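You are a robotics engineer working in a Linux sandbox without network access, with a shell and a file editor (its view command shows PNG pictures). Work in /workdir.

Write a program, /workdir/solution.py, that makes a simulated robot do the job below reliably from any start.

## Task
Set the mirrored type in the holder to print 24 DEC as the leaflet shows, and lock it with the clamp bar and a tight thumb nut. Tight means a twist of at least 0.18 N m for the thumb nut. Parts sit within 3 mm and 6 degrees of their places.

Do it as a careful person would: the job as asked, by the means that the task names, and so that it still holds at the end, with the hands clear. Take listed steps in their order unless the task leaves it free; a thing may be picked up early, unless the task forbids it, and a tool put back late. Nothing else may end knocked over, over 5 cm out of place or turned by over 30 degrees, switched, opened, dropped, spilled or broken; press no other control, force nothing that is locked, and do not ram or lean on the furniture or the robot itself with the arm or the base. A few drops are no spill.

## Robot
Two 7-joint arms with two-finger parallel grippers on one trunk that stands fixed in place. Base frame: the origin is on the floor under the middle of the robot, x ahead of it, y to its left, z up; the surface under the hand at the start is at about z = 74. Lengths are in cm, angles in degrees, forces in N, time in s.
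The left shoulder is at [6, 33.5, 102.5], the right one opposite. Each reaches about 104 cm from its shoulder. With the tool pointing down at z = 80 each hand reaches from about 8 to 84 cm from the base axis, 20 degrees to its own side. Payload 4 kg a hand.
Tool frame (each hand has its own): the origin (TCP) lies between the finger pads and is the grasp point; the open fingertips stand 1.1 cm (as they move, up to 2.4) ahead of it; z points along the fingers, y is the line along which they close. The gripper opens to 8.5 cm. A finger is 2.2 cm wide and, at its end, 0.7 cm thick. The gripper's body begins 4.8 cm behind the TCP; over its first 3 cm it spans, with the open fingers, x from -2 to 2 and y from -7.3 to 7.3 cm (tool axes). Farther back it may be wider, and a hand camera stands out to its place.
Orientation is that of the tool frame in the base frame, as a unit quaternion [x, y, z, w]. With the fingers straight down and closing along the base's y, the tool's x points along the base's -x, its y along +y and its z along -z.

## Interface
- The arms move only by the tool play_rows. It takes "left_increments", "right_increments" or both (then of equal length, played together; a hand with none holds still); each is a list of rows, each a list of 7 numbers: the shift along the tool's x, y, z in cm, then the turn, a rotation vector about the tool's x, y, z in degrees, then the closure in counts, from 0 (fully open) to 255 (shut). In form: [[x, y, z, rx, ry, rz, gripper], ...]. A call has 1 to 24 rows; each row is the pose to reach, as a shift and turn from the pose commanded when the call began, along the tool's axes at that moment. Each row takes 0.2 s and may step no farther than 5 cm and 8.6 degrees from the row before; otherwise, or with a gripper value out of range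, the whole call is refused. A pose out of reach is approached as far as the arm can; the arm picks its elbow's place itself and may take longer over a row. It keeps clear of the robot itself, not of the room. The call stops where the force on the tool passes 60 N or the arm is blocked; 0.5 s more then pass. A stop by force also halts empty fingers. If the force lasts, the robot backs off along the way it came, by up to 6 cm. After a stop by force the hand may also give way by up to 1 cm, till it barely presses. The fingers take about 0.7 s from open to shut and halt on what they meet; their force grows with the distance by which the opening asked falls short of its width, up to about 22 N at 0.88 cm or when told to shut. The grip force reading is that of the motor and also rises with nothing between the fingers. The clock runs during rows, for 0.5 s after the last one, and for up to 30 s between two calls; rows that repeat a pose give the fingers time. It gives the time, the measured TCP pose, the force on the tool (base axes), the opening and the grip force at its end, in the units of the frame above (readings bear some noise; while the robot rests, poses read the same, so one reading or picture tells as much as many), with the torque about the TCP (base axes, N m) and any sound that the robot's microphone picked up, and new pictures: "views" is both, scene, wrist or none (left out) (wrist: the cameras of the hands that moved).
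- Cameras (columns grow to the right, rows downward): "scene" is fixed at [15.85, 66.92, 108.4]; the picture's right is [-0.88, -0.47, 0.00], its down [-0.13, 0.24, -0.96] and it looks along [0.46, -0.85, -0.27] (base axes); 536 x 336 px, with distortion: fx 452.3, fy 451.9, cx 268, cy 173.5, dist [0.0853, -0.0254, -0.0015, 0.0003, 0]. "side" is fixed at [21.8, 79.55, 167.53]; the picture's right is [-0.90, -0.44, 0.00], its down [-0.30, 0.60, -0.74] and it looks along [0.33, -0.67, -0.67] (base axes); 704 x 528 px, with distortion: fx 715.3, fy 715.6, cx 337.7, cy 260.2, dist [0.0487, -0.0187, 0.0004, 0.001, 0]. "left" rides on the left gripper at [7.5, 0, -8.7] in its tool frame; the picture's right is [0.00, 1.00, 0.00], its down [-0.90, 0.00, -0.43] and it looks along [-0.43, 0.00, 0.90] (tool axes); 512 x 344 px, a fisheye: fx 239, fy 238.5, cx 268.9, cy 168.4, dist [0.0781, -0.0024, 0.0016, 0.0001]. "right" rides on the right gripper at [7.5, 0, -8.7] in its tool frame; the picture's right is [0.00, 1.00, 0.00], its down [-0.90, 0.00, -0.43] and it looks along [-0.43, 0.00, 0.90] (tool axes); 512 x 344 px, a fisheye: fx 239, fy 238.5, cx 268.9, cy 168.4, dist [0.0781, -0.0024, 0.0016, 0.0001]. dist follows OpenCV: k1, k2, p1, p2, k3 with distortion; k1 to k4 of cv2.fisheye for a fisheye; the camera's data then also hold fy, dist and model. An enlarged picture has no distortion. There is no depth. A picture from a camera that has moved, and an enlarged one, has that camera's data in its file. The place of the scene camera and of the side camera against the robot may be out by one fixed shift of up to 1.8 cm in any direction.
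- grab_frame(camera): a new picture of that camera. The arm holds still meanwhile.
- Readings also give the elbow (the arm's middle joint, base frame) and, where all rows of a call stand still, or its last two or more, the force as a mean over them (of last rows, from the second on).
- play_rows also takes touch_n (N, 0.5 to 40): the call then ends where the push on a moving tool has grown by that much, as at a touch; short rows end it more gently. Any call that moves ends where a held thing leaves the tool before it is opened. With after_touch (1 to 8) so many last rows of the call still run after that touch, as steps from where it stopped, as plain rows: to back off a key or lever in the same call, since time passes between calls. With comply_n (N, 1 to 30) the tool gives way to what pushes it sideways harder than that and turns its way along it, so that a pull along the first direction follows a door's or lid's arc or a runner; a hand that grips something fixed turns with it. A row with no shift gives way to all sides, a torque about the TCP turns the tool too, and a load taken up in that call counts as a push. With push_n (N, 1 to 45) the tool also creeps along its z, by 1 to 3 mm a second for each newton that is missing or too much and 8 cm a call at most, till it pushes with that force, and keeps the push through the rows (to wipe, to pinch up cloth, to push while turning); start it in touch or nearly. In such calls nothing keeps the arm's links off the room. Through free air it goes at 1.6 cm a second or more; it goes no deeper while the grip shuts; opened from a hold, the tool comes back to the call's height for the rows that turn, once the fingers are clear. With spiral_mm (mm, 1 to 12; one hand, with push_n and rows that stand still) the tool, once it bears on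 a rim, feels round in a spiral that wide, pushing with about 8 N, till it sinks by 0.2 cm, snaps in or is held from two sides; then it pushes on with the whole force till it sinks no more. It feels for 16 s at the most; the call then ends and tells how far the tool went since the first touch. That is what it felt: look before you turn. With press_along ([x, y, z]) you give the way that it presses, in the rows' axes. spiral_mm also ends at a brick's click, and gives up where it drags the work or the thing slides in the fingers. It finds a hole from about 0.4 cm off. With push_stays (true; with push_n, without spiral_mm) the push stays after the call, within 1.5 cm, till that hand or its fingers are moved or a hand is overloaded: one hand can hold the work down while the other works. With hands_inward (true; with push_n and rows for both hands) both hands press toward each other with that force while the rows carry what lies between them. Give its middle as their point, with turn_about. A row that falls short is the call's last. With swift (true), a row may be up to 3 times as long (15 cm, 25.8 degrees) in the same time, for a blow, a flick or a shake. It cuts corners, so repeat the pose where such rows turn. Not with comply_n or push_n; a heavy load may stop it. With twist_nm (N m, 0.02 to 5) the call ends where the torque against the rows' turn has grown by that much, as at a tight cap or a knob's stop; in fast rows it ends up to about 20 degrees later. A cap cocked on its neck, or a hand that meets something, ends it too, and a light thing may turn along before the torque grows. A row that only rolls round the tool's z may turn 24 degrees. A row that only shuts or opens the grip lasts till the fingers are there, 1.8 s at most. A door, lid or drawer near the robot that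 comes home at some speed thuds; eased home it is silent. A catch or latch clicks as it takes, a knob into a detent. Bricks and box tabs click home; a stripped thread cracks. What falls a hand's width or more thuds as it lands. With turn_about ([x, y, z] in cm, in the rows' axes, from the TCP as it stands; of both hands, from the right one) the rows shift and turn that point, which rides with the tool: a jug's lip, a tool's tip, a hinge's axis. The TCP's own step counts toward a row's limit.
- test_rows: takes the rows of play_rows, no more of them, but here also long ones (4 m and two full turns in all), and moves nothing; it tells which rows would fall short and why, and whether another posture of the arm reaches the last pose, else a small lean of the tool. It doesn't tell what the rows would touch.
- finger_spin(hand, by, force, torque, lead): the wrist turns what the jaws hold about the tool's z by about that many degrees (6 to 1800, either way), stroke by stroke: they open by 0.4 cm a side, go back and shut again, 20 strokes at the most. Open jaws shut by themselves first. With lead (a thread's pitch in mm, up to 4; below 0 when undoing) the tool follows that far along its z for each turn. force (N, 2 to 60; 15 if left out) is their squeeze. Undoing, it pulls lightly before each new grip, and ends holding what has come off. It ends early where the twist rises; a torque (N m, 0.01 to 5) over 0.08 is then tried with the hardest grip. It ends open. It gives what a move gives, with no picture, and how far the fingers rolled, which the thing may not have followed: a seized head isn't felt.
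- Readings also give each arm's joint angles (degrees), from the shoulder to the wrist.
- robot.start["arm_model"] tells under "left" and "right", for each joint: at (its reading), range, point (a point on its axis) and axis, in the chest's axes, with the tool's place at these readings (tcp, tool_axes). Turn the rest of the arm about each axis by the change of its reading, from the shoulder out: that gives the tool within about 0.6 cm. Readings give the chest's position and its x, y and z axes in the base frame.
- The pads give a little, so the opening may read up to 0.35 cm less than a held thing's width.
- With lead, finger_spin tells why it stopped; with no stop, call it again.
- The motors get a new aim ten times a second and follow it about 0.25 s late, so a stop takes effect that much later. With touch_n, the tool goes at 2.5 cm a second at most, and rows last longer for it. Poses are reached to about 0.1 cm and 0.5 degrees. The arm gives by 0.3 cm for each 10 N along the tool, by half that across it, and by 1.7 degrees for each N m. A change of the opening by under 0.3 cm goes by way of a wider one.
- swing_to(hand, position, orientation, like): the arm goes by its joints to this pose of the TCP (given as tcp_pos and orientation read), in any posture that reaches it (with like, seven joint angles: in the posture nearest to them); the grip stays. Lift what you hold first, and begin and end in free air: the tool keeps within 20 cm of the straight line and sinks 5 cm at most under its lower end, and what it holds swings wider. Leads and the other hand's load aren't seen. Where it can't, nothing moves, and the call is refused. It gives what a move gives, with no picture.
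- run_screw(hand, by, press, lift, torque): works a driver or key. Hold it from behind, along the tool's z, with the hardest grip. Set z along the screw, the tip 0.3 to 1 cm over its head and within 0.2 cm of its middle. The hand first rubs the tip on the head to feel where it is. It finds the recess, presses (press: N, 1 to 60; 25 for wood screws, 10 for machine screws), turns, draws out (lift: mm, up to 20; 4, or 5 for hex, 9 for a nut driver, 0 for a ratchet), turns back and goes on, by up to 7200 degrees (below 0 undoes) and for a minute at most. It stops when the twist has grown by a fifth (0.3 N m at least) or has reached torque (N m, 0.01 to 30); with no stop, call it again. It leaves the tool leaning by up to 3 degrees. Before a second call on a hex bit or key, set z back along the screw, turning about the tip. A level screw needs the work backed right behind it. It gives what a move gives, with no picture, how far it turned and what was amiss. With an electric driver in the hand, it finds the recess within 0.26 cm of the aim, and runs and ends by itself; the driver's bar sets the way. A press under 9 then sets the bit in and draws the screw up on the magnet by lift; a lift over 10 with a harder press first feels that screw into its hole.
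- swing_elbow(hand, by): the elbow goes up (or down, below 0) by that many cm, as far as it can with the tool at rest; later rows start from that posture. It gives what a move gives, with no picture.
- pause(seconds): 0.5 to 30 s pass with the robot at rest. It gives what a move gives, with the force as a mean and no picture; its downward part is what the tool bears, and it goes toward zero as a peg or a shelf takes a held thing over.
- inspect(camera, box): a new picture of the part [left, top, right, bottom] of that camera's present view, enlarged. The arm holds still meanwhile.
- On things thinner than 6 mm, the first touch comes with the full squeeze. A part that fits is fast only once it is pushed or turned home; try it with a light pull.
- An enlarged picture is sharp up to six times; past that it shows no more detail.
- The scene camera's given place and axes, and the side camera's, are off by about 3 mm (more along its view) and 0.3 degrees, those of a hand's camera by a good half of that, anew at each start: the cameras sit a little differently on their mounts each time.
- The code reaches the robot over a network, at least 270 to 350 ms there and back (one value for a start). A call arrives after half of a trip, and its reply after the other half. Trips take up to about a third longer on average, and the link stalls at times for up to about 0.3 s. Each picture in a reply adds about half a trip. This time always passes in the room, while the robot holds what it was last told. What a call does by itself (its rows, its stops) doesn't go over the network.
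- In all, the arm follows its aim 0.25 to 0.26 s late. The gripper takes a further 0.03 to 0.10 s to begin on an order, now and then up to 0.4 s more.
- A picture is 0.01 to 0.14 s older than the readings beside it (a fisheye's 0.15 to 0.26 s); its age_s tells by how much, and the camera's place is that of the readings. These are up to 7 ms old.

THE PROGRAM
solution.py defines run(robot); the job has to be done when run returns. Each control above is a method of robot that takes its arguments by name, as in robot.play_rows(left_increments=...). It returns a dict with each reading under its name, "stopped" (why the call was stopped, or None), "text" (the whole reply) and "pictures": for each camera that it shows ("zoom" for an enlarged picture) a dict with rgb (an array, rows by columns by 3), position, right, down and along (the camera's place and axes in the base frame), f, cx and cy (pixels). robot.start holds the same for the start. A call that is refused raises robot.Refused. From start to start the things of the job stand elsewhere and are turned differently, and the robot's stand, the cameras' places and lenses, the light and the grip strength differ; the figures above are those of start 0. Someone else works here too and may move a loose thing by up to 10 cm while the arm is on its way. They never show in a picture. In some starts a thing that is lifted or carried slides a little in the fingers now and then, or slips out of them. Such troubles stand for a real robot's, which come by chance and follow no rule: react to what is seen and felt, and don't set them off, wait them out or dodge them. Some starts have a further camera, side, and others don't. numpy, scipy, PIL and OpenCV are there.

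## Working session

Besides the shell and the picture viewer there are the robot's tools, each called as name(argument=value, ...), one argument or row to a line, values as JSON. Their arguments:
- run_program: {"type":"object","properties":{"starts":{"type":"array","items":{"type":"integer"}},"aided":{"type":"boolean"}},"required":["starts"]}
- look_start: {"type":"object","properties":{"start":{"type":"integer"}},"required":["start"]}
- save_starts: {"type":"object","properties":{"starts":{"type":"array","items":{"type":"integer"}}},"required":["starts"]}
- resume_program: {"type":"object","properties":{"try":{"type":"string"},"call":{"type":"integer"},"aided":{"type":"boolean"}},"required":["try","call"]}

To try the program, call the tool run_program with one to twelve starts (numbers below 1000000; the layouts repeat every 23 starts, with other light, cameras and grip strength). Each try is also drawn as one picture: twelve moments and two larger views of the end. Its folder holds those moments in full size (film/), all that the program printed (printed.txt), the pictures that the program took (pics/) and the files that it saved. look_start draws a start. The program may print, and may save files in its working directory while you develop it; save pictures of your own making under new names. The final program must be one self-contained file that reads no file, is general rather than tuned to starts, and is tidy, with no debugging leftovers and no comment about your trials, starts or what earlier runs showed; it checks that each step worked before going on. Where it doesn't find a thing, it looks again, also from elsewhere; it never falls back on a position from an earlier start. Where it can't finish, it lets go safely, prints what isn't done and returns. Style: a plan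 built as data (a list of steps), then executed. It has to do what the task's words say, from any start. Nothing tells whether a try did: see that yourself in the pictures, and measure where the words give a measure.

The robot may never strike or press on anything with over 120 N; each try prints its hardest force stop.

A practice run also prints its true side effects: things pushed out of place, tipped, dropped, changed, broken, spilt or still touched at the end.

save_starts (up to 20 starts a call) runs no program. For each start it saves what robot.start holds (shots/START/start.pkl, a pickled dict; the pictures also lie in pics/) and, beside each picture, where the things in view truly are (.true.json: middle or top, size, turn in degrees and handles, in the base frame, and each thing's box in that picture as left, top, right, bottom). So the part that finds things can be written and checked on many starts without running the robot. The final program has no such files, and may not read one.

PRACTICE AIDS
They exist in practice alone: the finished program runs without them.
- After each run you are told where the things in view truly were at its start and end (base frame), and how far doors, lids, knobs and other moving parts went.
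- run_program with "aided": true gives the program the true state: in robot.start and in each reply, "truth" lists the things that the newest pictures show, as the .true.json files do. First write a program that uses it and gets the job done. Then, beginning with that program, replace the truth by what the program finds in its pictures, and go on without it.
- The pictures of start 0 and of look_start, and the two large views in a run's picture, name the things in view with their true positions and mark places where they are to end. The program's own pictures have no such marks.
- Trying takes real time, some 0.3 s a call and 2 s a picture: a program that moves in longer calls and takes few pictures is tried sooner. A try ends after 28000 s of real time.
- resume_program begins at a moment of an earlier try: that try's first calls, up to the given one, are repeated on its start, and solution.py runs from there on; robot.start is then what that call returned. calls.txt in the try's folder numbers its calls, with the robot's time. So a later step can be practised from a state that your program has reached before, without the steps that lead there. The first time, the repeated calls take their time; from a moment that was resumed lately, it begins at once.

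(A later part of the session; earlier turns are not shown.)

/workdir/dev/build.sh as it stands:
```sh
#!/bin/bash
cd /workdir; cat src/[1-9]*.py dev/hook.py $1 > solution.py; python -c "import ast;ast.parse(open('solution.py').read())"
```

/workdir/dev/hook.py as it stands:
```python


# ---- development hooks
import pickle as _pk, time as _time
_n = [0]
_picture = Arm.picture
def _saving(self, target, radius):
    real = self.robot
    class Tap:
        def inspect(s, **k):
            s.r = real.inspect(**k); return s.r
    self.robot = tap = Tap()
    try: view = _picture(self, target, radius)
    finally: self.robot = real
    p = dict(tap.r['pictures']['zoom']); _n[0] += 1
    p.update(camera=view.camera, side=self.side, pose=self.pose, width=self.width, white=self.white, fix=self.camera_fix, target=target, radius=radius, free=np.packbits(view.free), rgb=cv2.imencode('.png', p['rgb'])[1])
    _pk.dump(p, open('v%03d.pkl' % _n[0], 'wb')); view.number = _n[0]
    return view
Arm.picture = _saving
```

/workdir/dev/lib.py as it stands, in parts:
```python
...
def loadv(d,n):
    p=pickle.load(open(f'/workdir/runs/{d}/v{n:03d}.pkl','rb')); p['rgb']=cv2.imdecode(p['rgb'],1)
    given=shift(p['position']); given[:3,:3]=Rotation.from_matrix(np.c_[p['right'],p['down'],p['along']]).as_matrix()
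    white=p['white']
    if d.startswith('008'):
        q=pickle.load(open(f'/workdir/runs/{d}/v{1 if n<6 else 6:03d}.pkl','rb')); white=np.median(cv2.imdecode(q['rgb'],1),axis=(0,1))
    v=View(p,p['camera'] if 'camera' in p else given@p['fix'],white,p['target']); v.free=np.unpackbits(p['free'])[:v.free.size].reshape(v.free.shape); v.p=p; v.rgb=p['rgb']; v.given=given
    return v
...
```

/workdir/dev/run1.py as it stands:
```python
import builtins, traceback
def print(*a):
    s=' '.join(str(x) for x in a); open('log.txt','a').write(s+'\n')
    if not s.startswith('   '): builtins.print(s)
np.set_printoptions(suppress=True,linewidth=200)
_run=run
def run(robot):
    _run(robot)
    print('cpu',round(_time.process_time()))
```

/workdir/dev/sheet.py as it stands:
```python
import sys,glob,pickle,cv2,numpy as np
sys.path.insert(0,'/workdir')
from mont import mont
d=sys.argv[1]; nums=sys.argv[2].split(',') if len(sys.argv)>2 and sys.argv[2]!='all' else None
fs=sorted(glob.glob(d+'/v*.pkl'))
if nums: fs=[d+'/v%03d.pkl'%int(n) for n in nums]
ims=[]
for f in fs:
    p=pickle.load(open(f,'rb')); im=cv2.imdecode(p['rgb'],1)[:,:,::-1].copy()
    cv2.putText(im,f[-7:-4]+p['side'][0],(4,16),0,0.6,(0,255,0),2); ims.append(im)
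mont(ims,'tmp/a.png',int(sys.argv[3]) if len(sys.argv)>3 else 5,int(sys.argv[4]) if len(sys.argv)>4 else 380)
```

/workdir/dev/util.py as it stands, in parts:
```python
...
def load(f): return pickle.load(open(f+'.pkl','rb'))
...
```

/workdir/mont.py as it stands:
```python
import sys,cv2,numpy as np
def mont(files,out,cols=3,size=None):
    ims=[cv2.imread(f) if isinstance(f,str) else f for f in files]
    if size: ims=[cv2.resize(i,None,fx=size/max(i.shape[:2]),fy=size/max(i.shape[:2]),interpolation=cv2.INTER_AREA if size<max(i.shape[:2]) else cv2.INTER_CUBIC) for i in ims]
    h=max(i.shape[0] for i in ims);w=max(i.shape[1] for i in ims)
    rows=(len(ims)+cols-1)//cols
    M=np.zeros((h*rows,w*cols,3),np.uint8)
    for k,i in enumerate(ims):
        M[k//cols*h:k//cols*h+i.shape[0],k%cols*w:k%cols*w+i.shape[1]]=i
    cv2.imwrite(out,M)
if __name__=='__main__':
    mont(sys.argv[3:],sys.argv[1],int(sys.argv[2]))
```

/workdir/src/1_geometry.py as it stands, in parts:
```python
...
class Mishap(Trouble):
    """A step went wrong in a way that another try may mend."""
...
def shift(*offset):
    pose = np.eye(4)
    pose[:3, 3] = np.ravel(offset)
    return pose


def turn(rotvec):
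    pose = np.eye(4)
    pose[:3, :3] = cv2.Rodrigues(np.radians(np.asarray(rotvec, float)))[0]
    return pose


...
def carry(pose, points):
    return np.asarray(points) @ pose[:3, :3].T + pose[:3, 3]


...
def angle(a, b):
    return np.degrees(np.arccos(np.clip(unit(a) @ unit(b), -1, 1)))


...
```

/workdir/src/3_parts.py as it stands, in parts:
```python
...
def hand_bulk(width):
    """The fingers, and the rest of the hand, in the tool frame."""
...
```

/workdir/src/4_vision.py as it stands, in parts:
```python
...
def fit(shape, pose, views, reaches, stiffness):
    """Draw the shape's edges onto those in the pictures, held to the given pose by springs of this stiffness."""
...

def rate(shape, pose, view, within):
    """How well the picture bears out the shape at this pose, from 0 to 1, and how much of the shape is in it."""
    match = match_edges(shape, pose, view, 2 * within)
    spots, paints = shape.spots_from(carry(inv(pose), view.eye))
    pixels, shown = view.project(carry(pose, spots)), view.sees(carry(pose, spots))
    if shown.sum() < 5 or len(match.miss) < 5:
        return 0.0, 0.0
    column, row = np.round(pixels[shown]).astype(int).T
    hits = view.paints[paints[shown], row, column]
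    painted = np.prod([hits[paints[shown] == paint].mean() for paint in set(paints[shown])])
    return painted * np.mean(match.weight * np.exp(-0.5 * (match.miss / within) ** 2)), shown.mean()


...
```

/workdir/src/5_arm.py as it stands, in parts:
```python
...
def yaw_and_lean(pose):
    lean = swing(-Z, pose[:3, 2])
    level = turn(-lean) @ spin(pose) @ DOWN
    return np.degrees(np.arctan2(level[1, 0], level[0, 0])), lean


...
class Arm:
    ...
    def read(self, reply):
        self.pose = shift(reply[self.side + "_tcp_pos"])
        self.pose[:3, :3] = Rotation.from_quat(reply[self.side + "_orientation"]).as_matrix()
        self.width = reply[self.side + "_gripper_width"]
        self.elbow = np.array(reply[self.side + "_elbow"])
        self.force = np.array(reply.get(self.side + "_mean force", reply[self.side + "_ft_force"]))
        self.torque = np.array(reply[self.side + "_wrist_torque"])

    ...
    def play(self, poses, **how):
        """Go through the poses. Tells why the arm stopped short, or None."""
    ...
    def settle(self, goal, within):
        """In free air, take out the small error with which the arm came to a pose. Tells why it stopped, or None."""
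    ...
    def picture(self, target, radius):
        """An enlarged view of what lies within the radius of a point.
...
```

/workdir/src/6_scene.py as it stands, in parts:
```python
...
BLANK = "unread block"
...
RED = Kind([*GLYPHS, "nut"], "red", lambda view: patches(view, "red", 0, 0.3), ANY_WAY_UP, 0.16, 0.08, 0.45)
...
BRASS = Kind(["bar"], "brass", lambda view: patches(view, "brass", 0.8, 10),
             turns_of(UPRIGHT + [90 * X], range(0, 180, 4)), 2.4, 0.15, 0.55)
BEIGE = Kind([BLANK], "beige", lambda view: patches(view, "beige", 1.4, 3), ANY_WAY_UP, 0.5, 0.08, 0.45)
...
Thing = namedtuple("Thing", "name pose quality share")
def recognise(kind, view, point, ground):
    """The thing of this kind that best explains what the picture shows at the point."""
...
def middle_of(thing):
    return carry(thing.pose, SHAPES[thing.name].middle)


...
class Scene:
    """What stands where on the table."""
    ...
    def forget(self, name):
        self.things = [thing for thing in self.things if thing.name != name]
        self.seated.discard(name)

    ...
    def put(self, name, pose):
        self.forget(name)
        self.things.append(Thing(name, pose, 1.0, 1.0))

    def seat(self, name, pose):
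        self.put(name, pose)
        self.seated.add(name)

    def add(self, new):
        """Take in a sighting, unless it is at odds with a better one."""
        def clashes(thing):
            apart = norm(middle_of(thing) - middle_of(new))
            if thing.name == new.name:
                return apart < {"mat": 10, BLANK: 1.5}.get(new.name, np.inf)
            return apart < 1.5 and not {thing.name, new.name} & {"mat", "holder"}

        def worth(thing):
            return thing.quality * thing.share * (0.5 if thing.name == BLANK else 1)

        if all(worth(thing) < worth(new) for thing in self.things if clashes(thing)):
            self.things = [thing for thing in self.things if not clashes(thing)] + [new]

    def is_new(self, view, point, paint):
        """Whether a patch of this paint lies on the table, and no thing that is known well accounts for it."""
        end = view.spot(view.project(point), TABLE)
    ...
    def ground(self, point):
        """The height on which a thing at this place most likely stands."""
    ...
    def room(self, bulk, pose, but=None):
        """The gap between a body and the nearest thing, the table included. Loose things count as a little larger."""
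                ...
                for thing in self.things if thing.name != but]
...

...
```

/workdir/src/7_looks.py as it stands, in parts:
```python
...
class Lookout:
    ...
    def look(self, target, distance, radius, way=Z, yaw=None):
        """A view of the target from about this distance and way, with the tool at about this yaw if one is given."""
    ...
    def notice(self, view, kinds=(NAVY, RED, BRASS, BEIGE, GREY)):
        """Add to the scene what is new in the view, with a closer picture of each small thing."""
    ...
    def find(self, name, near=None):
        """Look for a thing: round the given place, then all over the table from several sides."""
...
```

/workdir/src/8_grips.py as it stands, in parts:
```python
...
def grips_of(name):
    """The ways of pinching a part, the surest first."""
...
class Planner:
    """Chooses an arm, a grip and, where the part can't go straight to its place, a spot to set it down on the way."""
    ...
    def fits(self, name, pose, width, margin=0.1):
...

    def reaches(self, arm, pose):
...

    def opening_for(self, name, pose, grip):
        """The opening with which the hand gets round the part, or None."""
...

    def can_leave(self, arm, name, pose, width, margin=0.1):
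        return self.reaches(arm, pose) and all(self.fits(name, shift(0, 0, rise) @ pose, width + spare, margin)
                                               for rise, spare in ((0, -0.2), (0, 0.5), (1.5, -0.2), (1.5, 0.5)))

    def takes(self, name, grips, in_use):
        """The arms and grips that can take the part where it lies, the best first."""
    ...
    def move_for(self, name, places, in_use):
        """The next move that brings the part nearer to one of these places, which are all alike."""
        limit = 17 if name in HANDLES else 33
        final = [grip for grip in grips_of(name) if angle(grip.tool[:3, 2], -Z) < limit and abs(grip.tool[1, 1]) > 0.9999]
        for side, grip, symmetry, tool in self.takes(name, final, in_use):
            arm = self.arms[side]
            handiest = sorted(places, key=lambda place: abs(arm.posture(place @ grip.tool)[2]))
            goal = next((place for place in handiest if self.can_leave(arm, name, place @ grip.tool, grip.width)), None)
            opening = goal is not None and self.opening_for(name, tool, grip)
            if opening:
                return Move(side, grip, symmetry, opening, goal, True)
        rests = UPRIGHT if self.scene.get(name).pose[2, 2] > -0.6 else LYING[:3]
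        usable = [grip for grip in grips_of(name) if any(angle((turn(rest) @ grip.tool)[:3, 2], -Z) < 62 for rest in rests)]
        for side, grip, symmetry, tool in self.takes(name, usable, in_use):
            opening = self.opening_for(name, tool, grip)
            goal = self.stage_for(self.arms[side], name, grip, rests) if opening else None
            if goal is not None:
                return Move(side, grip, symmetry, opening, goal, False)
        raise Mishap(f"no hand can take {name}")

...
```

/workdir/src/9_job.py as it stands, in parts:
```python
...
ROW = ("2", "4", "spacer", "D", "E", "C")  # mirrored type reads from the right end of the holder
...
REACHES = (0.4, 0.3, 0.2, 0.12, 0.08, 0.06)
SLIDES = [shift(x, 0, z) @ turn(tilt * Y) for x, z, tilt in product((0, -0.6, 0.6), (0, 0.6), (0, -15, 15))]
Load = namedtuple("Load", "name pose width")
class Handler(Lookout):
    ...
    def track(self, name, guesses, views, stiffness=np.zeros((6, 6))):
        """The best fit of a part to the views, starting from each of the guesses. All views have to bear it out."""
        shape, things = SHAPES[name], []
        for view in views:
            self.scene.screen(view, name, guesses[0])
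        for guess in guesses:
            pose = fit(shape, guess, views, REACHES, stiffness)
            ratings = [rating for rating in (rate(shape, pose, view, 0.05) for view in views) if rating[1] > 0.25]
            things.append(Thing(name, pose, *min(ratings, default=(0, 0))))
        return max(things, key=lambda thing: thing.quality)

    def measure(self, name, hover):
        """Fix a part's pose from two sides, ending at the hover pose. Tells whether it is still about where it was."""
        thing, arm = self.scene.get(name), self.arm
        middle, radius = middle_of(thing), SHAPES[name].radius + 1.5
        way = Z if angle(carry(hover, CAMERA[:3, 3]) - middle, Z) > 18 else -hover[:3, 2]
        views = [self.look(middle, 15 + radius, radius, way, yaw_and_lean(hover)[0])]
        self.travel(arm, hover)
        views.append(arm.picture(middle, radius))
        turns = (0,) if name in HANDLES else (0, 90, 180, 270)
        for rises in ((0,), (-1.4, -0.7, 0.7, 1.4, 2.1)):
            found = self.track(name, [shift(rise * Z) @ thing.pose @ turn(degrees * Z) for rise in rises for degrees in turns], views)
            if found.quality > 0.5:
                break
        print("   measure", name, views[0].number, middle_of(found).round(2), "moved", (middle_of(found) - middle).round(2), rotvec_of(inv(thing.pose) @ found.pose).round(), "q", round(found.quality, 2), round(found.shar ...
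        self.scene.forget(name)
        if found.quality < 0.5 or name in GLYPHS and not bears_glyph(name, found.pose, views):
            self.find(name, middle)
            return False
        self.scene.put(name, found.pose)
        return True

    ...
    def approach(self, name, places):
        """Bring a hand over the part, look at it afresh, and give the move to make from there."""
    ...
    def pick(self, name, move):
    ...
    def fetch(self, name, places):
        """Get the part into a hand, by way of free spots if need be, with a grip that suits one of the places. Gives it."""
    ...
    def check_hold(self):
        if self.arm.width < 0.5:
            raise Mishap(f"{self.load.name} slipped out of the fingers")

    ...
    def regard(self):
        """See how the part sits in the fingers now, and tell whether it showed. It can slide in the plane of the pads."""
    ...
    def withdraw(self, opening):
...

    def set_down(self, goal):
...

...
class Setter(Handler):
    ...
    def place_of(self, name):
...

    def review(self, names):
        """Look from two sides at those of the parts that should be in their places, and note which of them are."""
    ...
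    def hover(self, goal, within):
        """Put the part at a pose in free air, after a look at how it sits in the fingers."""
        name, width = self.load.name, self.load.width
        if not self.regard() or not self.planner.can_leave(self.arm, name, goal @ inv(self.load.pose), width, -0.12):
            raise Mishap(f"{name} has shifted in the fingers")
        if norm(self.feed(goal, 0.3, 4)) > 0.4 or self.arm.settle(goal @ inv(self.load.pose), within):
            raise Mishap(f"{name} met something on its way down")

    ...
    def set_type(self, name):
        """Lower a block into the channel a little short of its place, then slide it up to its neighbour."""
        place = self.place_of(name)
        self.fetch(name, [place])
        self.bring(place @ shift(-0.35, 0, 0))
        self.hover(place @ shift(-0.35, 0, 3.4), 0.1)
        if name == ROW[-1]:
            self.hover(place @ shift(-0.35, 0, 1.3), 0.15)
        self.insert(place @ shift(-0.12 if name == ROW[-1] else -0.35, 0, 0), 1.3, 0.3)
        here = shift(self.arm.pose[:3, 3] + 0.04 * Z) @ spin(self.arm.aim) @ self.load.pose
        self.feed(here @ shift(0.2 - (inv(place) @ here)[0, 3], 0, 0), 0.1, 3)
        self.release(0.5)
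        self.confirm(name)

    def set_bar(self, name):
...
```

```bash
cd /workdir; cp -r src tmp/src_bak_$(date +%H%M); python - <<'EOF'
import re
def sub(path, old, new, count=1):
    s=open(path).read()
    assert s.count(old)>=1, (path, old)
    assert count!=1 or s.count(old)==1, (path, old, s.count(old))
    open(path,'w').write(s.replace(old,new))
# rate with leniency
sub('src/4_vision.py','def rate(shape, pose, view, within):','def rate(shape, pose, view, within, paint_weight=1.0):')
sub('src/4_vision.py','    return painted * np.mean(','    return painted ** paint_weight * np.mean(')
sub('src/9_job.py','''            ratings = [rating for rating in (rate(shape, pose, view, 0.05) for view in views) if rating[1] > 0.25]
            things.append(Thing(name, pose, *min(ratings, default=(0, 0))))
''','''            ratings = [rate(shape, fit(shape, pose, [view], (0.12, 0.06), VIEW_SLACK), view, 0.05, 0.5) for view in views]
            things.append(Thing(name, pose, *min((rating for rating in ratings if rating[1] > 0.25), default=(0, 0))))
''')
sub('src/9_job.py','''SLIDES = [''','''VIEW_SLACK = np.diag([2, 2, 2, 300, 300, 300])  # two views of a thing can disagree by about a millimetre
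SLIDES = [''')
# room vs reach
sub('src/8_grips.py','''    def can_leave(self, arm, name, pose, width, margin=0.1):
        return self.reaches(arm, pose) and all(self.fits(name, shift(0, 0, rise) @ pose, width + spare, margin)
                                               for rise, spare in ((0, -0.2), (0, 0.5), (1.5, -0.2), (1.5, 0.5)))
''','''    def can_open(self, name, pose, width, margin=0.1):
        return all(self.fits(name, shift(0, 0, rise) @ pose, width + spare, margin)
                   for rise, spare in product((0, 1.5), (-0.2, 0.5)))

    def can_leave(self, arm, name, pose, width):
        return self.reaches(arm, pose) and self.can_open(name, pose, width)
''')
sub('src/9_job.py','''        name, width = self.load.name, self.load.width
        if not self.regard() or not self.planner.can_leave(self.arm, name, goal @ inv(self.load.pose), width, -0.12):
            raise Mishap(f"{name} has shifted in the fingers")
''','''        shows, (name, held, width) = self.regard(), self.load
        tool = goal @ inv(held)
        if not (shows and self.arm.reaches(tool, 0.1) and self.planner.can_open(name, tool, width, -0.12)):
            raise Mishap(f"{name} has shifted in the fingers")
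''')
sub('src/9_job.py','''self.arm.settle(goal @ inv(self.load.pose), within)''','''self.arm.settle(tool, within)''')
sub('src/9_job.py','''        if self.arm.width < 0.5:
            raise Mishap(f"{self.load.name} slipped''','''        if self.arm.width < self.load.width - 0.6:
            raise Mishap(f"{self.load.name} slipped''')
sub('src/9_job.py','''        arm = self.arm
        if not self.load or arm.width < 0.5:
            return self.withdraw(min(arm.width + (arm.closure == SHUT), 8.5))
        self.rise()
''','''        arm = self.arm
        arm.play([arm.aim] * 3)
        if not self.load or arm.width < 0.5:
            return self.withdraw(min(arm.width + (arm.closure == SHUT), 8.5))
        self.load = self.load._replace(width=min(self.load.width, arm.width + 0.3))
        self.rise()
''')
sub('src/9_job.py','''        place = self.place_of(name)
        self.fetch(name, [place])
''','''        place = self.place_of(name)
        self.find(name)
        self.review([name])
        if name in self.scene.seated:
            return
        for later in ROW[:ROW.index(name):-1]:
            if later in self.scene.seated:
                move = self.approach(later, [])
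                self.pick(later, move)
                self.set_down(move.goal)
        self.fetch(name, [place])
''')
sub('src/9_job.py','''        views = [self.look(middle, 15 + radius, radius, way, yaw_and_lean(hover)[0])]
''','''        views = [self.look(middle, 15 + radius, radius, way, yaw_and_lean(hover)[0])]
        self.notice(arm.picture(middle, radius + 5), (RED, BRASS, BEIGE))
''')
sub('src/6_scene.py','''            self.things = [thing for thing in self.things if not clashes(thing)] + [new]
''','''            self.things = [thing for thing in self.things if not clashes(thing)] + [new]
        elif new.name in GLYPHS:
            self.add(new._replace(name=BLANK))
''')
EOF
sed -n '/def add/,/def is_new/p' src/6_scene.py
```

```text
    def add(self, new):
        """Take in a sighting, unless it is at odds with a better one."""
        def clashes(thing):
            apart = norm(middle_of(thing) - middle_of(new))
            if thing.name == new.name:
                return apart < {"mat": 10, BLANK: 1.5}.get(new.name, np.inf)
            return apart < 1.5 and not {thing.name, new.name} & {"mat", "holder"}

        def worth(thing):
            return thing.quality * thing.share * (0.5 if thing.name == BLANK else 1)

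        if all(worth(thing) < worth(new) for thing in self.things if clashes(thing)):
            self.things = [thing for thing in self.things if not clashes(thing)] + [new]
        elif new.name in GLYPHS:
            self.add(new._replace(name=BLANK))

    def is_new(self, view, point, paint):
```

```bash
cd /workdir; python - <<'EOF'
def sub(path, old, new):
    s=open(path).read()
    assert s.count(old)==1, (path, old, s.count(old))
    open(path,'w').write(s.replace(old,new))
sub('src/6_scene.py','''        self.forget(name)
        self.things.append(Thing(name, pose, 1.0, 1.0))
''','''        new = Thing(name, pose, 1.0, 1.0)
        self.forget(name)
        self.things = [thing for thing in self.things
                       if thing.name != BLANK or norm(middle_of(thing) - middle_of(new)) > 1.5] + [new]
''')
EOF
dev/build.sh dev/run1.py
```

```text
(no output)
```

run_program(
  starts=[0,3,4,5],
)

```text
start 0: the program ran to its end; ended at 804 s after 341 calls; force stops 0; side effects: none; picture: runs/017_start0/film.png
truly, at the start (base frame, cm): letter c block middle [68.1, 12.4, 75.5], turned -170.0 degrees; letter d block middle [47.1, 17.6, 75.5], turned -71.0 degrees; letter e block middle [50.8, 2.2, 75.5], turned 38.0 degrees; figure two block middle [61.5, -13.7, 76.1], turned 80.0 degrees; blank spacer middle [51.7, -11.6, 75.5], turned -132.0 degrees; figure four block middle [42.3, -14.7, 75.5], turned 86.0 degrees; clamp bar middle [74.0, -17.4, 74.5], turned 96.0 degrees; thumb nut middle [74.5, 5.9, 75.3], turned 170.0 degrees; letter a block middle [55.3, 21.5, 76.1], turned -88.0 degrees; figure five block middle [55.3, -16.5, 76.1], turned -87.0 degrees; letter n block middle [55.3, 33.5, 76.1], turned -87.0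 degrees; figure six block middle [61.9, -25.5, 76.1], turned -85.0 degrees; leaflet middle [88.5, -2.2, 87.3], turned -90.0 degrees
truly, at the end (base frame, cm): letter c block middle [58.8, 8.0, 77.1], turned -90.0 degrees; letter d block middle [58.8, 3.5, 77.1], turned -90.0 degrees; letter e block middle [58.8, 5.7, 77.1], turned -90.0 degrees; figure two block middle [58.8, -3.1, 77.1], turned -90.0 degrees; blank spacer middle [58.8, 1.3, 76.8], turned -90.0 degrees; figure four block middle [58.8, -0.9, 77.1], turned -90.0 degrees; clamp bar middle [61.7, 2.5, 77.1], turned -90.0 degrees; thumb nut middle [61.7, 2.5, 79.0], turned -154.0 degrees; letter n block middle [55.3, 33.5, 76.1], turned -87.0 degrees; letter a block middle [55.3, 21.5, 76.1], turned -88.0 degrees; figure six block middle [61.9, -25.5, 76.1], turned -85.0 degrees; figure five block middle [55.3, -16.5, 76.1], turned -87.0 degrees
Done: the type is set and locked.
cpu 60

start 3: the program ran to its end; ended at 794 s after 339 calls; force stops 0; side effects: none; picture: runs/017_start3/film.png
truly, at the start (base frame, cm): letter c block middle [77.9, 20.8, 75.5], turned 145.0 degrees; letter d block middle [71.4, 31.5, 75.9], turned -95.0 degrees; letter e block middle [43.1, 9.8, 75.5], turned 77.0 degrees; figure two block middle [54.3, -3.7, 75.5], turned -124.0 degrees; blank spacer middle [53.3, 2.5, 75.2], turned -165.0 degrees; figure four block middle [53.4, 11.4, 75.5], turned -103.0 degrees; clamp bar middle [76.4, 9.7, 74.5], turned -60.0 degrees; thumb nut middle [61.5, -7.4, 75.3], turned 168.0 degrees; letter n block middle [60.3, 33.5, 76.1], turned -87.0 degrees; letter a block middle [60.3, 21.5, 76.1], turned -88.0 degrees; figure five block middle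 [60.3, -16.5, 76.1], turned -87.0 degrees; figure six block middle [66.9, -25.5, 76.1], turned -85.0 degrees
truly, at the end (base frame, cm): letter c block middle [63.8, 7.9, 77.1], turned -90.0 degrees; letter d block middle [63.8, 3.5, 77.1], turned -90.0 degrees; letter e block middle [63.8, 5.7, 77.1], turned -90.0 degrees; figure two block middle [63.8, -3.1, 77.1], turned -90.0 degrees; blank spacer middle [63.8, 1.3, 76.8], turned -90.0 degrees; figure four block middle [63.8, -0.9, 77.1], turned -90.0 degrees; clamp bar middle [66.7, 2.5, 77.1], turned -90.0 degrees; thumb nut middle [66.7, 2.5, 79.0], turned 0.0 degrees; letter n block middle [60.3, 33.5, 76.1], turned -87.0 degrees; letter a block middle [60.3, 21.5, 76.1], turned -88.0 degrees; figure six block middle [66.9, -25.5, 76.1], turned -85.0 degrees; figure five block middle [60.3, -16.5, 76.1], turned -87.0 degrees
Done: the type is set and locked.
cpu 51

start 4: the program ran to its end; ended at 806 s after 446 calls; force stops 0; side effects: none; picture: runs/017_start4/film.png
truly, at the start (base frame, cm): letter c block middle [69.1, 18.4, 76.1], turned -51.0 degrees; letter d block middle [58.7, 24.5, 75.1], turned 137.0 degrees; letter e block middle [75.1, 25.2, 76.1], turned -16.0 degrees; figure two block middle [64.7, -33.9, 76.1], turned 67.0 degrees; blank spacer middle [71.5, -22.0, 75.5], turned -89.0 degrees; figure four block middle [55.6, -15.3, 75.5], turned 68.0 degrees; clamp bar middle [80.5, -4.6, 74.5], turned -80.0 degrees; thumb nut middle [73.7, -43.1, 75.3], turned -14.0 degrees; letter n block middle [65.3, 23.5, 76.1], turned -87.0 degrees; letter a block middle [65.3, 11.5, 76.1], turned -88.0 degrees; figure five block middle [65.3, -26.5, 76.1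], turned -87.0 degrees
truly, at the end (base frame, cm): letter c block middle [68.8, -2.0, 77.1], turned -91.0 degrees; letter d block middle [68.8, -6.5, 77.1], turned -90.0 degrees; letter e block middle [68.8, -4.3, 77.1], turned -90.0 degrees; figure two block middle [68.8, -13.1, 77.1], turned -90.0 degrees; blank spacer middle [68.8, -8.7, 76.8], turned -90.0 degrees; figure four block middle [68.8, -10.9, 77.1], turned -90.0 degrees; clamp bar middle [71.7, -7.5, 77.2], turned 90.0 degrees; thumb nut middle [69.9, -22.1, 75.4], turned -26.0 degrees; figure five block middle [65.3, -26.5, 76.1], turned -87.0 degrees; figure six block middle [71.9, -35.5, 76.1], turned -85.0 degrees; letter n block middle [65.3, 23.5, 76.1], turned -87.0 degrees; leaflet middle [99.3, -8.6, 87.3], turned -86.0 degrees; letter a block middle [65.3, 11.5, 76.1], turned -88.0 degrees
Trying again: the right arm stopped on its way: stopped in row 12 (right hand): the held thing left the tool; the commanded pose is now the measured one.
Trying again: the right arm stopped on its way: stopped in row 10 (right hand): the held thing left the tool; the commanded pose is now the measured one.
Trying again: no hand can take nut.
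Trying again: no hand can take nut.
Trying again: no hand can take nut.
Trying again: no hand can take nut.
Trying again: no hand can take nut.
Trying again: no hand can take nut.
Trying again: no hand can take nut.
Trying again: no hand can take nut.
Trying again: no hand can take nut.
Trying again: no hand can take nut.
Trying again: no hand can take nut.
Trying again: no hand can take nut.
Not done: tighten the thumb nut; take the left hand clear; take the right hand clear.
cpu 92

start 5: the program ran to its end; ended at 795 s after 332 calls; force stops 0; side effects: none; picture: runs/017_start5/film.png
truly, at the start (base frame, cm): letter c block middle [71.5, 8.8, 75.5], turned 147.0 degrees; letter d block middle [79.3, 16.4, 75.5], turned 168.0 degrees; letter e block middle [44.7, 0.0, 75.5], turned 140.0 degrees; figure two block middle [46.4, -30.9, 75.5], turned 94.0 degrees; blank spacer middle [50.6, 6.0, 75.2], turned -160.0 degrees; figure four block middle [73.4, -7.4, 75.5], turned -73.0 degrees; clamp bar middle [78.1, 3.9, 74.5], turned 102.0 degrees; thumb nut middle [57.3, -38.8, 75.3], turned 15.0 degrees; letter n block middle [60.3, 28.5, 76.1], turned -87.0 degrees; letter a block middle [60.3, 16.5, 76.1], turned -88.0 degrees; figure five block middle [60.3, -21.5, 76.1], turned -87.0 degrees; figure six block middle [66.9, -30.5, 76.1], turned -85.0 degrees
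truly, at the end (base frame, cm): letter c block middle [63.8, 2.9, 77.1], turned -90.0 degrees; letter d block middle [63.8, -1.5, 77.1], turned -90.0 degrees; letter e block middle [63.8, 0.7, 77.1], turned -90.0 degrees; figure two block middle [63.8, -8.1, 77.1], turned -90.0 degrees; blank spacer middle [63.8, -3.7, 76.8], turned -90.0 degrees; figure four block middle [63.8, -5.9, 77.1], turned -90.0 degrees; clamp bar middle [66.7, -2.5, 77.1], turned -90.0 degrees; thumb nut middle [66.7, -2.5, 79.0], turned -93.0 degrees; letter n block middle [60.3, 28.5, 76.1], turned -87.0 degrees; figure five block middle [60.3, -21.5, 76.1], turned -87.0 degrees; figure six block middle [66.9, -30.5, 76.1], turned -85.0 degrees; letter a block middle [60.3, 16.5, 76.1], turned -88.0 degrees
Done: the type is set and locked.
cpu 50
```

```bash
cd /workdir; grep -n -v -e glyph -e settle runs/017_start4/log.txt | sed -n '/measure bar/,$p' | head -90
```

```text
172:   measure bar 90 [80.54 -4.56 74.66] moved [0.   0.12 0.12] [ 0. -1.  0.] q 0.93 1.0
173:   pick bar left stage tool [0.73 0.   2.96] lean 45 cost 8 open 4.9799999999999995 yaw 100 [ 73.  67. -81.]
177:   shut 3.81 arm error [ 0.01  0.   -0.01] [-0.41  0.5   0.14]
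178:   firm/loose 0.88 0.92
179:   in hand 93 [0.01 0.   0.01] [-0.   0.1  0. ] q 0.88 0.64 w 3.81
180:   feed [ -7.44 -24.78   0.6 ] left [-0.03 -0.08  0.03] F [ 0.1  0.5 -4.3] None
181:   feed [ -7.44 -24.78  -0.6 ] left [ 0.   -0.08  0.69] F [-0.6  0.2 -3.5] stopped in row 6 (left hand): 
182:   feed [ -7.44 -24.78  -0.6 ] left [-0.03 -0.08  0.69] F [-0.6 -0.  -3.7] stopped in row 3 (left hand): 
183:   measure bar 94 [47.05 -0.08 74.5 ] moved [-0.01 -0.03 -0.13] [ 0. -0. -0.] q 0.86 1.0
184:   pick bar right final tool [1.2  0.   2.57] lean 0 cost 2 open 5.779999999999999 yaw -111 [54. 45. 30.]
189:   shut 3.79 arm error [-0.08 -0.05  0.03] [-0.03  0.04  0.19]
190:   firm/loose 0.9 0.9
191:   in hand 97 [-0.04 -0.   -0.01] [-0.   0.2 -0.1] q 0.9 0.59 w 3.79
192:   feed [-0.    0.    5.12] left [-0.1  -0.04 -0.02] F [ 0.3  0.3 -3.3] None
196:   feed [-0.    0.    3.87] left [-0.    0.01  0.21] F [-1.3 -2.3 -1.9] None
197:   seat bar 98 [-0.07  0.    0.04] [ 0.2 -0.4 -0.3] miss 0.09 q 0.79 1.0
198:   measure nut 100 [ 73.69 -43.1   75.39] moved [-0.11  0.25 -0.11] [-1. 15.  2.] q 0.8 1.0
199:   pick nut right final tool [0.   0.   3.98] lean 0 cost 0 open 4.7 yaw 121 [ 69.  70. -52.]
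202:   shut 2.71 arm error [0.11 0.11 0.01] [ 0.11  0.22 -0.23]
203:Trying again: the right arm stopped on its way: stopped in row 12 (right hand): the held thing left the tool; the commanded pose is now the measured one.
204:   seen 104 nut [ 72.9 -28.8  76. ] 0.76 1.0
205:   measure nut 105 [ 73.01 -28.8   76.07] moved [ 0.11 -0.03  0.1 ] [-4. -0.  0.] q 0.81 1.0
206:   pick nut right final tool [-0.27  0.    3.96] lean 8 cost 0 open 4.7 yaw -174 [70. 78.  3.]
209:   shut 2.71 arm error [-0.06 -0.08 -0.05] [-0.04 -0.04 -0.11]
210:Trying again: the right arm stopped on its way: stopped in row 10 (right hand): the held thing left the tool; the commanded pose is now the measured one.
211:   seen 109 nut [ 69.9 -22.1  75.4] 0.8 1.0
212:Trying again: no hand can take nut.
213:   seen 111 nut [ 69.9 -22.1  75.4] 0.76 1.0
214:   seen 112 6 [ 65.3 -26.5  76.1] 0.62 1.0
215:Trying again: no hand can take nut.
216:   seen 114 nut [ 69.9 -22.1  75.4] 0.76 1.0
217:   seen 115 5 [ 65.3 -26.5  76.1] 0.87 1.0
218:Trying again: no hand can take nut.
219:   seen 117 nut [ 69.9 -22.1  75.4] 0.76 1.0
220:   seen 118 5 [ 65.3 -26.5  76.1] 0.87 1.0
221:Trying again: no hand can take nut.
222:   seen 120 nut [ 69.9 -22.1  75.4] 0.77 1.0
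223:   seen 121 5 [ 65.3 -26.5  76.1] 0.85 1.0
224:Trying again: no hand can take nut.
225:   seen 123 nut [ 69.9 -22.1  75.4] 0.77 1.0
226:   seen 124 5 [ 65.3 -26.5  76.1] 0.87 1.0
227:Trying again: no hand can take nut.
228:   seen 126 nut [ 69.9 -22.1  75.4] 0.76 1.0
229:   seen 127 5 [ 65.3 -26.5  76.1] 0.87 1.0
230:Trying again: no hand can take nut.
231:   seen 129 nut [ 69.9 -22.1  75.4] 0.76 1.0
232:   seen 130 5 [ 65.3 -26.5  76.1] 0.86 1.0
233:Trying again: no hand can take nut.
234:   seen 132 nut [ 69.9 -22.1  75.4] 0.76 1.0
235:   seen 133 5 [ 65.3 -26.5  76.1] 0.87 1.0
236:Trying again: no hand can take nut.
237:   seen 135 nut [ 69.9 -22.1  75.4] 0.76 1.0
238:   seen 136 E [ 65.1 -26.4  76.5] 0.45 1.0
239:Trying again: no hand can take nut.
240:   seen 138 nut [ 69.9 -22.1  75.4] 0.76 1.0
241:   seen 139 5 [ 65.3 -26.5  76.1] 0.87 1.0
242:Trying again: no hand can take nut.
243:   seen 141 nut [ 69.9 -22.1  75.4] 0.76 1.0
244:   seen 142 5 [ 65.3 -26.5  76.1] 0.87 1.0
245:Trying again: no hand can take nut.
246:Not done: tighten the thumb nut; take the left hand clear; take the right hand clear.
247:cpu 92
```

View /workdir/runs/017_start4/film.png

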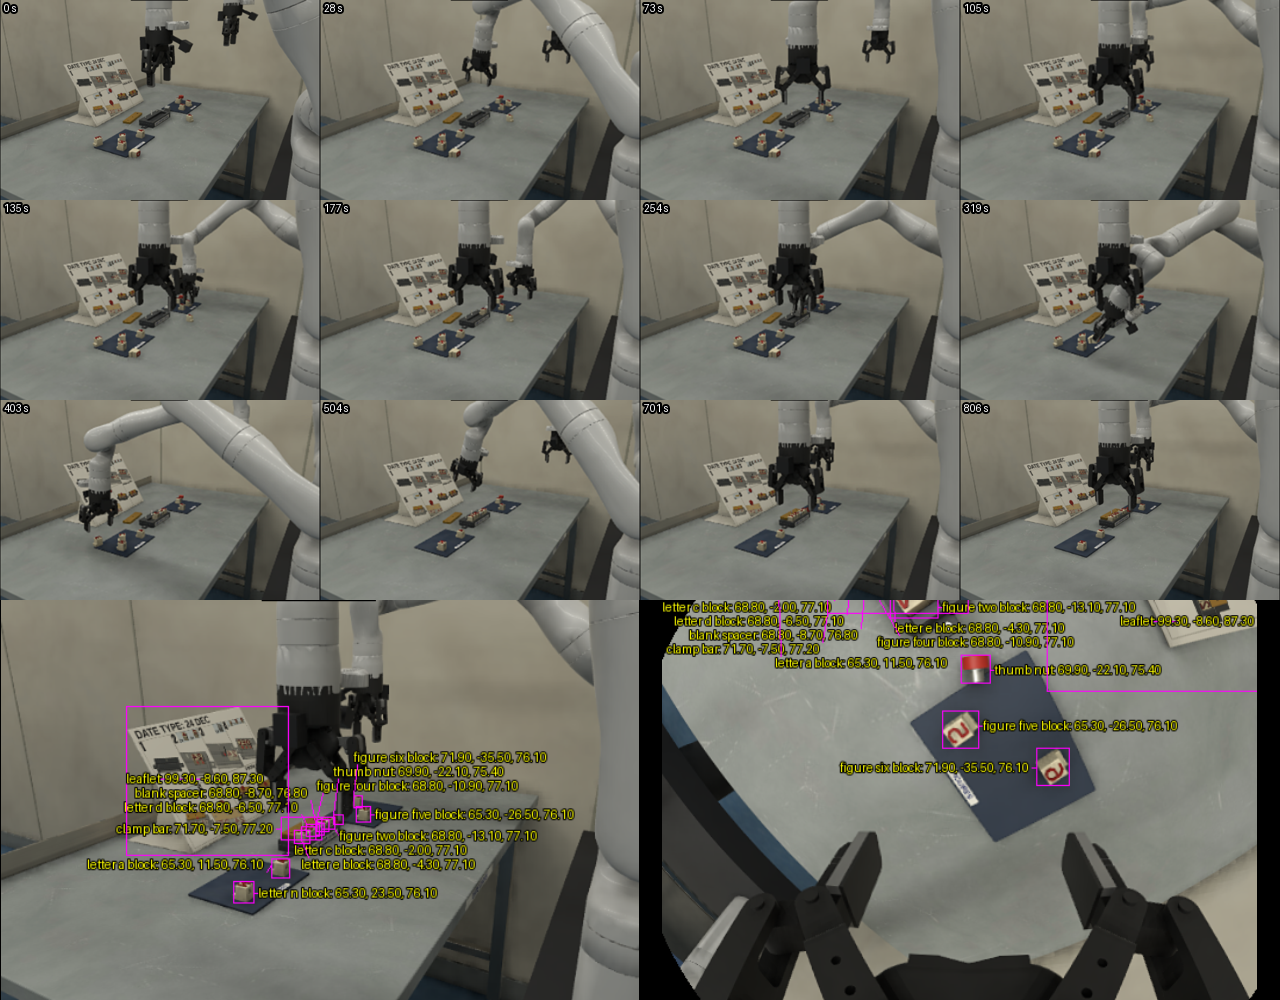

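```bash
cd /workdir/dev; cat lib.py; cat t13.py; grep -h "Trying" ../runs/*/log.txt ../runs/*/printed.txt 2>/dev/null | sort | uniq -c | sort -rn | head -30; grep -B4 "left the tool\|slipped" ../runs/016_start4/log.txt | grep -v settle | head -60
```

```text
import sys,glob,pickle,json,time,cv2,numpy as np
sys.path.insert(0,'/workdir')
from mont import mont
exec(''.join(open(f).read() for f in sorted(glob.glob('/workdir/src/[1-9]*.py'))))
NAMES={'letter %s block'%c:c.upper() for c in 'acden'}
NAMES.update({'figure two block':'2','figure four block':'4','figure five block':'5','figure six block':'6','blank spacer':'spacer','clamp bar':'bar','thumb nut':'nut'})
def truth(s):
    T={}
    for f in glob.glob(f'/workdir/shots/{s}/pics/*.true.json'):
        for o in json.load(open(f))['things']: T[NAMES.get(o['name'],o['name'])]=o
    return T
def true_pose(n,o):
    c={'spacer':(0,.3,1.2),'bar':(0,0,.54),'nut':(0,0,1.35)}.get(n,(0,.3,1.5))
    return shift(o['centre'])@turn(o['yaw']*Z)@shift(-np.array(c))
def loadv(d,n):
    p=pickle.load(open(f'/workdir/runs/{d}/v{n:03d}.pkl','rb')); p['rgb']=cv2.imdecode(p['rgb'],1)
    given=shift(p['position']); given[:3,:3]=Rotation.from_matrix(np.c_[p['right'],p['down'],p['along']]).as_matrix()
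    white=p['white']
    if d.startswith('008'):
        q=pickle.load(open(f'/workdir/runs/{d}/v{1 if n<6 else 6:03d}.pkl','rb')); white=np.median(cv2.imdecode(q['rgb'],1),axis=(0,1))
    v=View(p,p['camera'] if 'camera' in p else given@p['fix'],white,p['target']); v.free=np.unpackbits(p['free'])[:v.free.size].reshape(v.free.shape); v.p=p; v.rgb=p['rgb']; v.given=given
    return v
def draw(im,v,shape,pose,col=(0,255,0),k=1,label=None):
    pts=carry(pose,shape.edges_from(carry(inv(pose),v.camera[:3,3]))[0]); px=(v.project(pts)+.5)*k-.5
    for x,y in px:
        if abs(x)<5000 and abs(y)<5000: cv2.circle(im,(int(x*16),int(y*16)),int(16*(1 if k>1 else .6)),col,-1,cv2.LINE_AA,4)
    if label and len(px) and abs(px).max()<5000: cv2.putText(im,label,(int(px[:,0].max()),int(px[:,1].min())),0,.5,col,1,cv2.LINE_AA)
def bgr(v,k=1): return cv2.resize(v.rgb[:,:,::-1],None,fx=k,fy=k,interpolation=cv2.INTER_CUBIC).copy()
from lib import *
np.set_printoptions(suppress=True,linewidth=200,precision=2)
d=sys.argv[1]; name=sys.argv[2]; ims=[]
for n in sys.argv[3].split(','):
    v=loadv(d,int(n)); im=bgr(v,2); P=v.p['pose']; sh=SHAPES[name]
    best=None
    for g in grips_of(name):
        if g.cost>2 and name!='spacer' or abs(g.tool[1,1])<.9999 or angle(g.tool[:3,2],-Z)>20 or g.cost>10: continue
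        p=P@inv(g.tool); p=shift(v.target-carry(p,sh.middle))@p
        k=tuple(p.round(2).ravel())
        p=fit(sh,p,[v],REACHES[2:],np.diag([3,3,3,100,100,100])); q=rate(sh,p,v,.05)
        if best is None or q[0]>best[0][0]: best=q,p
    q,p=best
    m=match_edges(sh,p,v,.1); print(n,np.round(q,2),'edges',np.mean(m.weight*np.exp(-.5*(m.miss/.05)**2)).round(2),'w',m.weight.mean().round(2))
    sp,pa=sh.spots_from(carry(inv(p),v.eye)); px=v.project(carry(p,sp)).round().astype(int); print('  tones',np.percentile(v.tones[px[:,1],px[:,0]],[10,50,90],axis=0).round(2).tolist(), v.p['white'])
    draw(im,v,sh,p,k=2); ims.append(im)
mont(ims,'../tmp/a.png',3,600)
     26 Trying again: 2 met something on its way down.
     24 Trying again: no hand can take nut.
     24 Trying again: C has shifted in the fingers.
      4 Trying again: C slipped out of the fingers.
      2 Trying again: the right arm stopped on its way: stopped in row 12 (right hand): the held thing left the tool; the commanded pose is now the measured one.
      2 Trying again: the right arm stopped on its way: stopped in row 10 (right hand): the held thing left the tool; the commanded pose is now the measured one.
      2 Trying again: the fingers did not close on D.
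      2 Trying again: the bar did not go over the stud.
      2 Trying again: spacer has shifted in the fingers.
      2 Trying again: no hand can take spacer.
      2 Trying again: bar is not in its place.
      2 Trying again: D is not in its place.
      2 Trying again: C is not in its place.
      2 Trying again: 2 is not in its place.
   shut 2.39 arm error [-0.05  0.1  -0.01] [ 0.04 -0.16 -0.01]
Trying again: C slipped out of the fingers.
--
   firm/loose 0.84 0.85
   in hand 145 [ 0. -0. -0.] [-0.   0.1 -0. ] q 0.84 0.87 w 2.41
   firm/loose 0.0 0.0
   in hand 146 [ 0.01 -0.    0.01] [ 0.  0. -0.] q 0.0 0.55 w 0.97
Trying again: C slipped out of the fingers.
```

```bash
cd /workdir; python dev/sheet.py runs/017_start4 101,102,104,106,107,109 3 420; ls runs/017_start4 | head -5
```

```text
calls.txt
film
film.png
log.txt
pics
```

View /workdir/tmp/a.png

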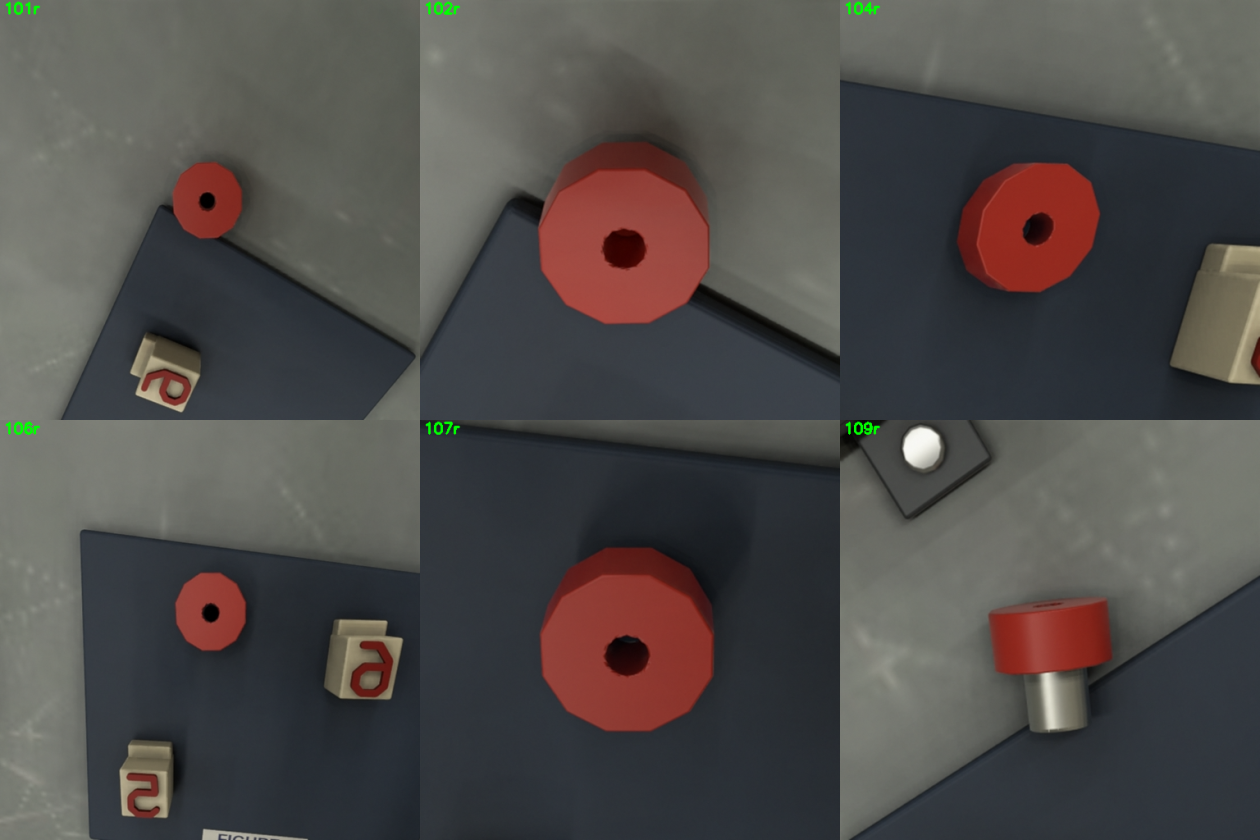

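```bash
cd /workdir/dev; cat > fake.py <<'EOF'
from lib import *
np.set_printoptions(suppress=True,linewidth=200,precision=2)
class FakeRobot:
    def __init__(s,n): s.start=pickle.load(open(f'/workdir/shots/{n}/start.pkl','rb'))
def world(n,stud):
    r=FakeRobot(n); arms={s:Arm(r,s) for s in ('left','right')}; sc=Scene()
    sc.seat('holder',shift(*stud,TABLE)@turn(-90*Z))
    return arms,sc,Planner(arms,sc)
EOF
cat > t14.py <<'EOF'
from fake import *
arms,sc,pl=world(4,(71.7,-7.5))
H=sc.get('holder').pose
for n in (*ROW,'bar'): sc.seat(n,H@PLACES[n])
for a in arms.values(): a.headroom=STUD_TOP+3
v=loadv('017_start4',108); 
for k in (NAVY,RED):
  for p in k.clues(v):
    t=recognise(k,v,p,sc.ground(p) if k.cell<.2 else TABLE); print(t.name,middle_of(t),t.quality)
    if t.quality>.5 and t.name in('mat','5','6'): sc.add(t)
v=loadv('017_start4',109); p=min(RED.clues(v),key=lambda c:norm(c-v.target)); t=recognise(RED,v,p,sc.ground(p)); sc.add(t); print(t.pose, carry(t.pose,BULKS['nut'].hull)[:,2].min())
name='nut'
rests=UPRIGHT
usable = [grip for grip in grips_of(name) if any(angle((turn(rest) @ grip.tool)[:3, 2], -Z) < 62 for rest in rests)]
for i,(side,grip,sym,tool) in enumerate(pl.takes(name,usable,'right')):
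    f,r=hand_bulk(2.7)
    print(side,grip.cost,round(angle(grip.tool[:3,2],-Z)),round(angle(tool[:3,2],-Z)),tool[:3,0],'room',round(sc.room(f,tool,name),2),round(sc.room(r,tool,name),2),pl.opening_for(name,tool,grip))
    if i>25: break
EOF
python t14.py
```

```text
mat [ 67.96 -32.46  74.1 ] 0.8297809496398016
2 [68.12 -4.27 77.1 ] 0.21883509659046352
C [68.36 -6.14 77.34] 0.40878705972924734
4 [ 68.61 -11.53  77.46] 0.21708012372883348
2 [ 68.54 -13.18  77.45] 0.34724435405955556
nut [ 69.84 -22.11  75.34] 0.6196150615406306
5 [ 65.28 -26.45  76.11] 0.42905254112251406
6 [ 71.89 -35.35  76.11] 0.4630668147331535
[[ -0.89  -0.03   0.45  69.26]
 [  0.45  -0.     0.89 -23.32]
 [ -0.03   1.     0.02  75.33]
 [  0.     0.     0.     1.  ]] 73.99226179559588
right 0 58 43 [ 0.63  0.64 -0.44] room -0.52 -0.59 None
right 0 58 43 [ 0.63  0.64 -0.44] room -0.52 -0.59 None
left 0 58 43 [-0.63 -0.64  0.44] room -0.52 -0.59 None
left 0 58 43 [-0.63 -0.64  0.44] room -0.52 -0.59 None
left 0 58 43 [ 0.63  0.64 -0.44] room -0.52 -0.59 None
left 0 58 43 [ 0.63  0.64 -0.44] room -0.52 -0.59 None
right 6 58 43 [ 0.63  0.64 -0.44] room -0.33 -0.5 None
right 6 58 43 [ 0.63  0.64 -0.44] room -0.33 -0.5 None
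left 0 45 52 [-0.65 -0.48  0.59] room -0.63 -2.0 None
left 0 45 52 [-0.65 -0.48  0.59] room -0.63 -2.0 None
left 6 58 43 [-0.63 -0.64  0.44] room -0.33 -0.5 None
left 6 58 43 [-0.63 -0.64  0.44] room -0.33 -0.5 None
left 0 45 52 [ 0.65  0.48 -0.59] room -0.63 -2.0 None
left 0 45 52 [ 0.65  0.48 -0.59] room -0.63 -2.0 None
left 6 58 43 [ 0.63  0.64 -0.44] room -0.33 -0.5 None
left 6 58 43 [ 0.63  0.64 -0.44] room -0.33 -0.5 None
right 12 58 43 [ 0.63  0.64 -0.44] room -0.11 -0.5 None
right 12 58 43 [ 0.63  0.64 -0.44] room -0.11 -0.5 None
left 6 45 52 [-0.65 -0.48  0.59] room -0.48 -2.0 None
left 6 45 52 [-0.65 -0.48  0.59] room -0.48 -2.0 None
left 12 58 43 [-0.63 -0.64  0.44] room -0.11 -0.5 None
left 12 58 43 [-0.63 -0.64  0.44] room -0.11 -0.5 None
left 6 45 52 [ 0.65  0.48 -0.59] room -0.48 -2.0 None
left 6 45 52 [ 0.65  0.48 -0.59] room -0.48 -2.0 None
left 12 58 43 [ 0.63  0.64 -0.44] room -0.11 -0.5 None
left 12 58 43 [ 0.63  0.64 -0.44] room -0.11 -0.5 None
left 12 45 52 [-0.65 -0.48  0.59] room -0.3 -1.97 None
```

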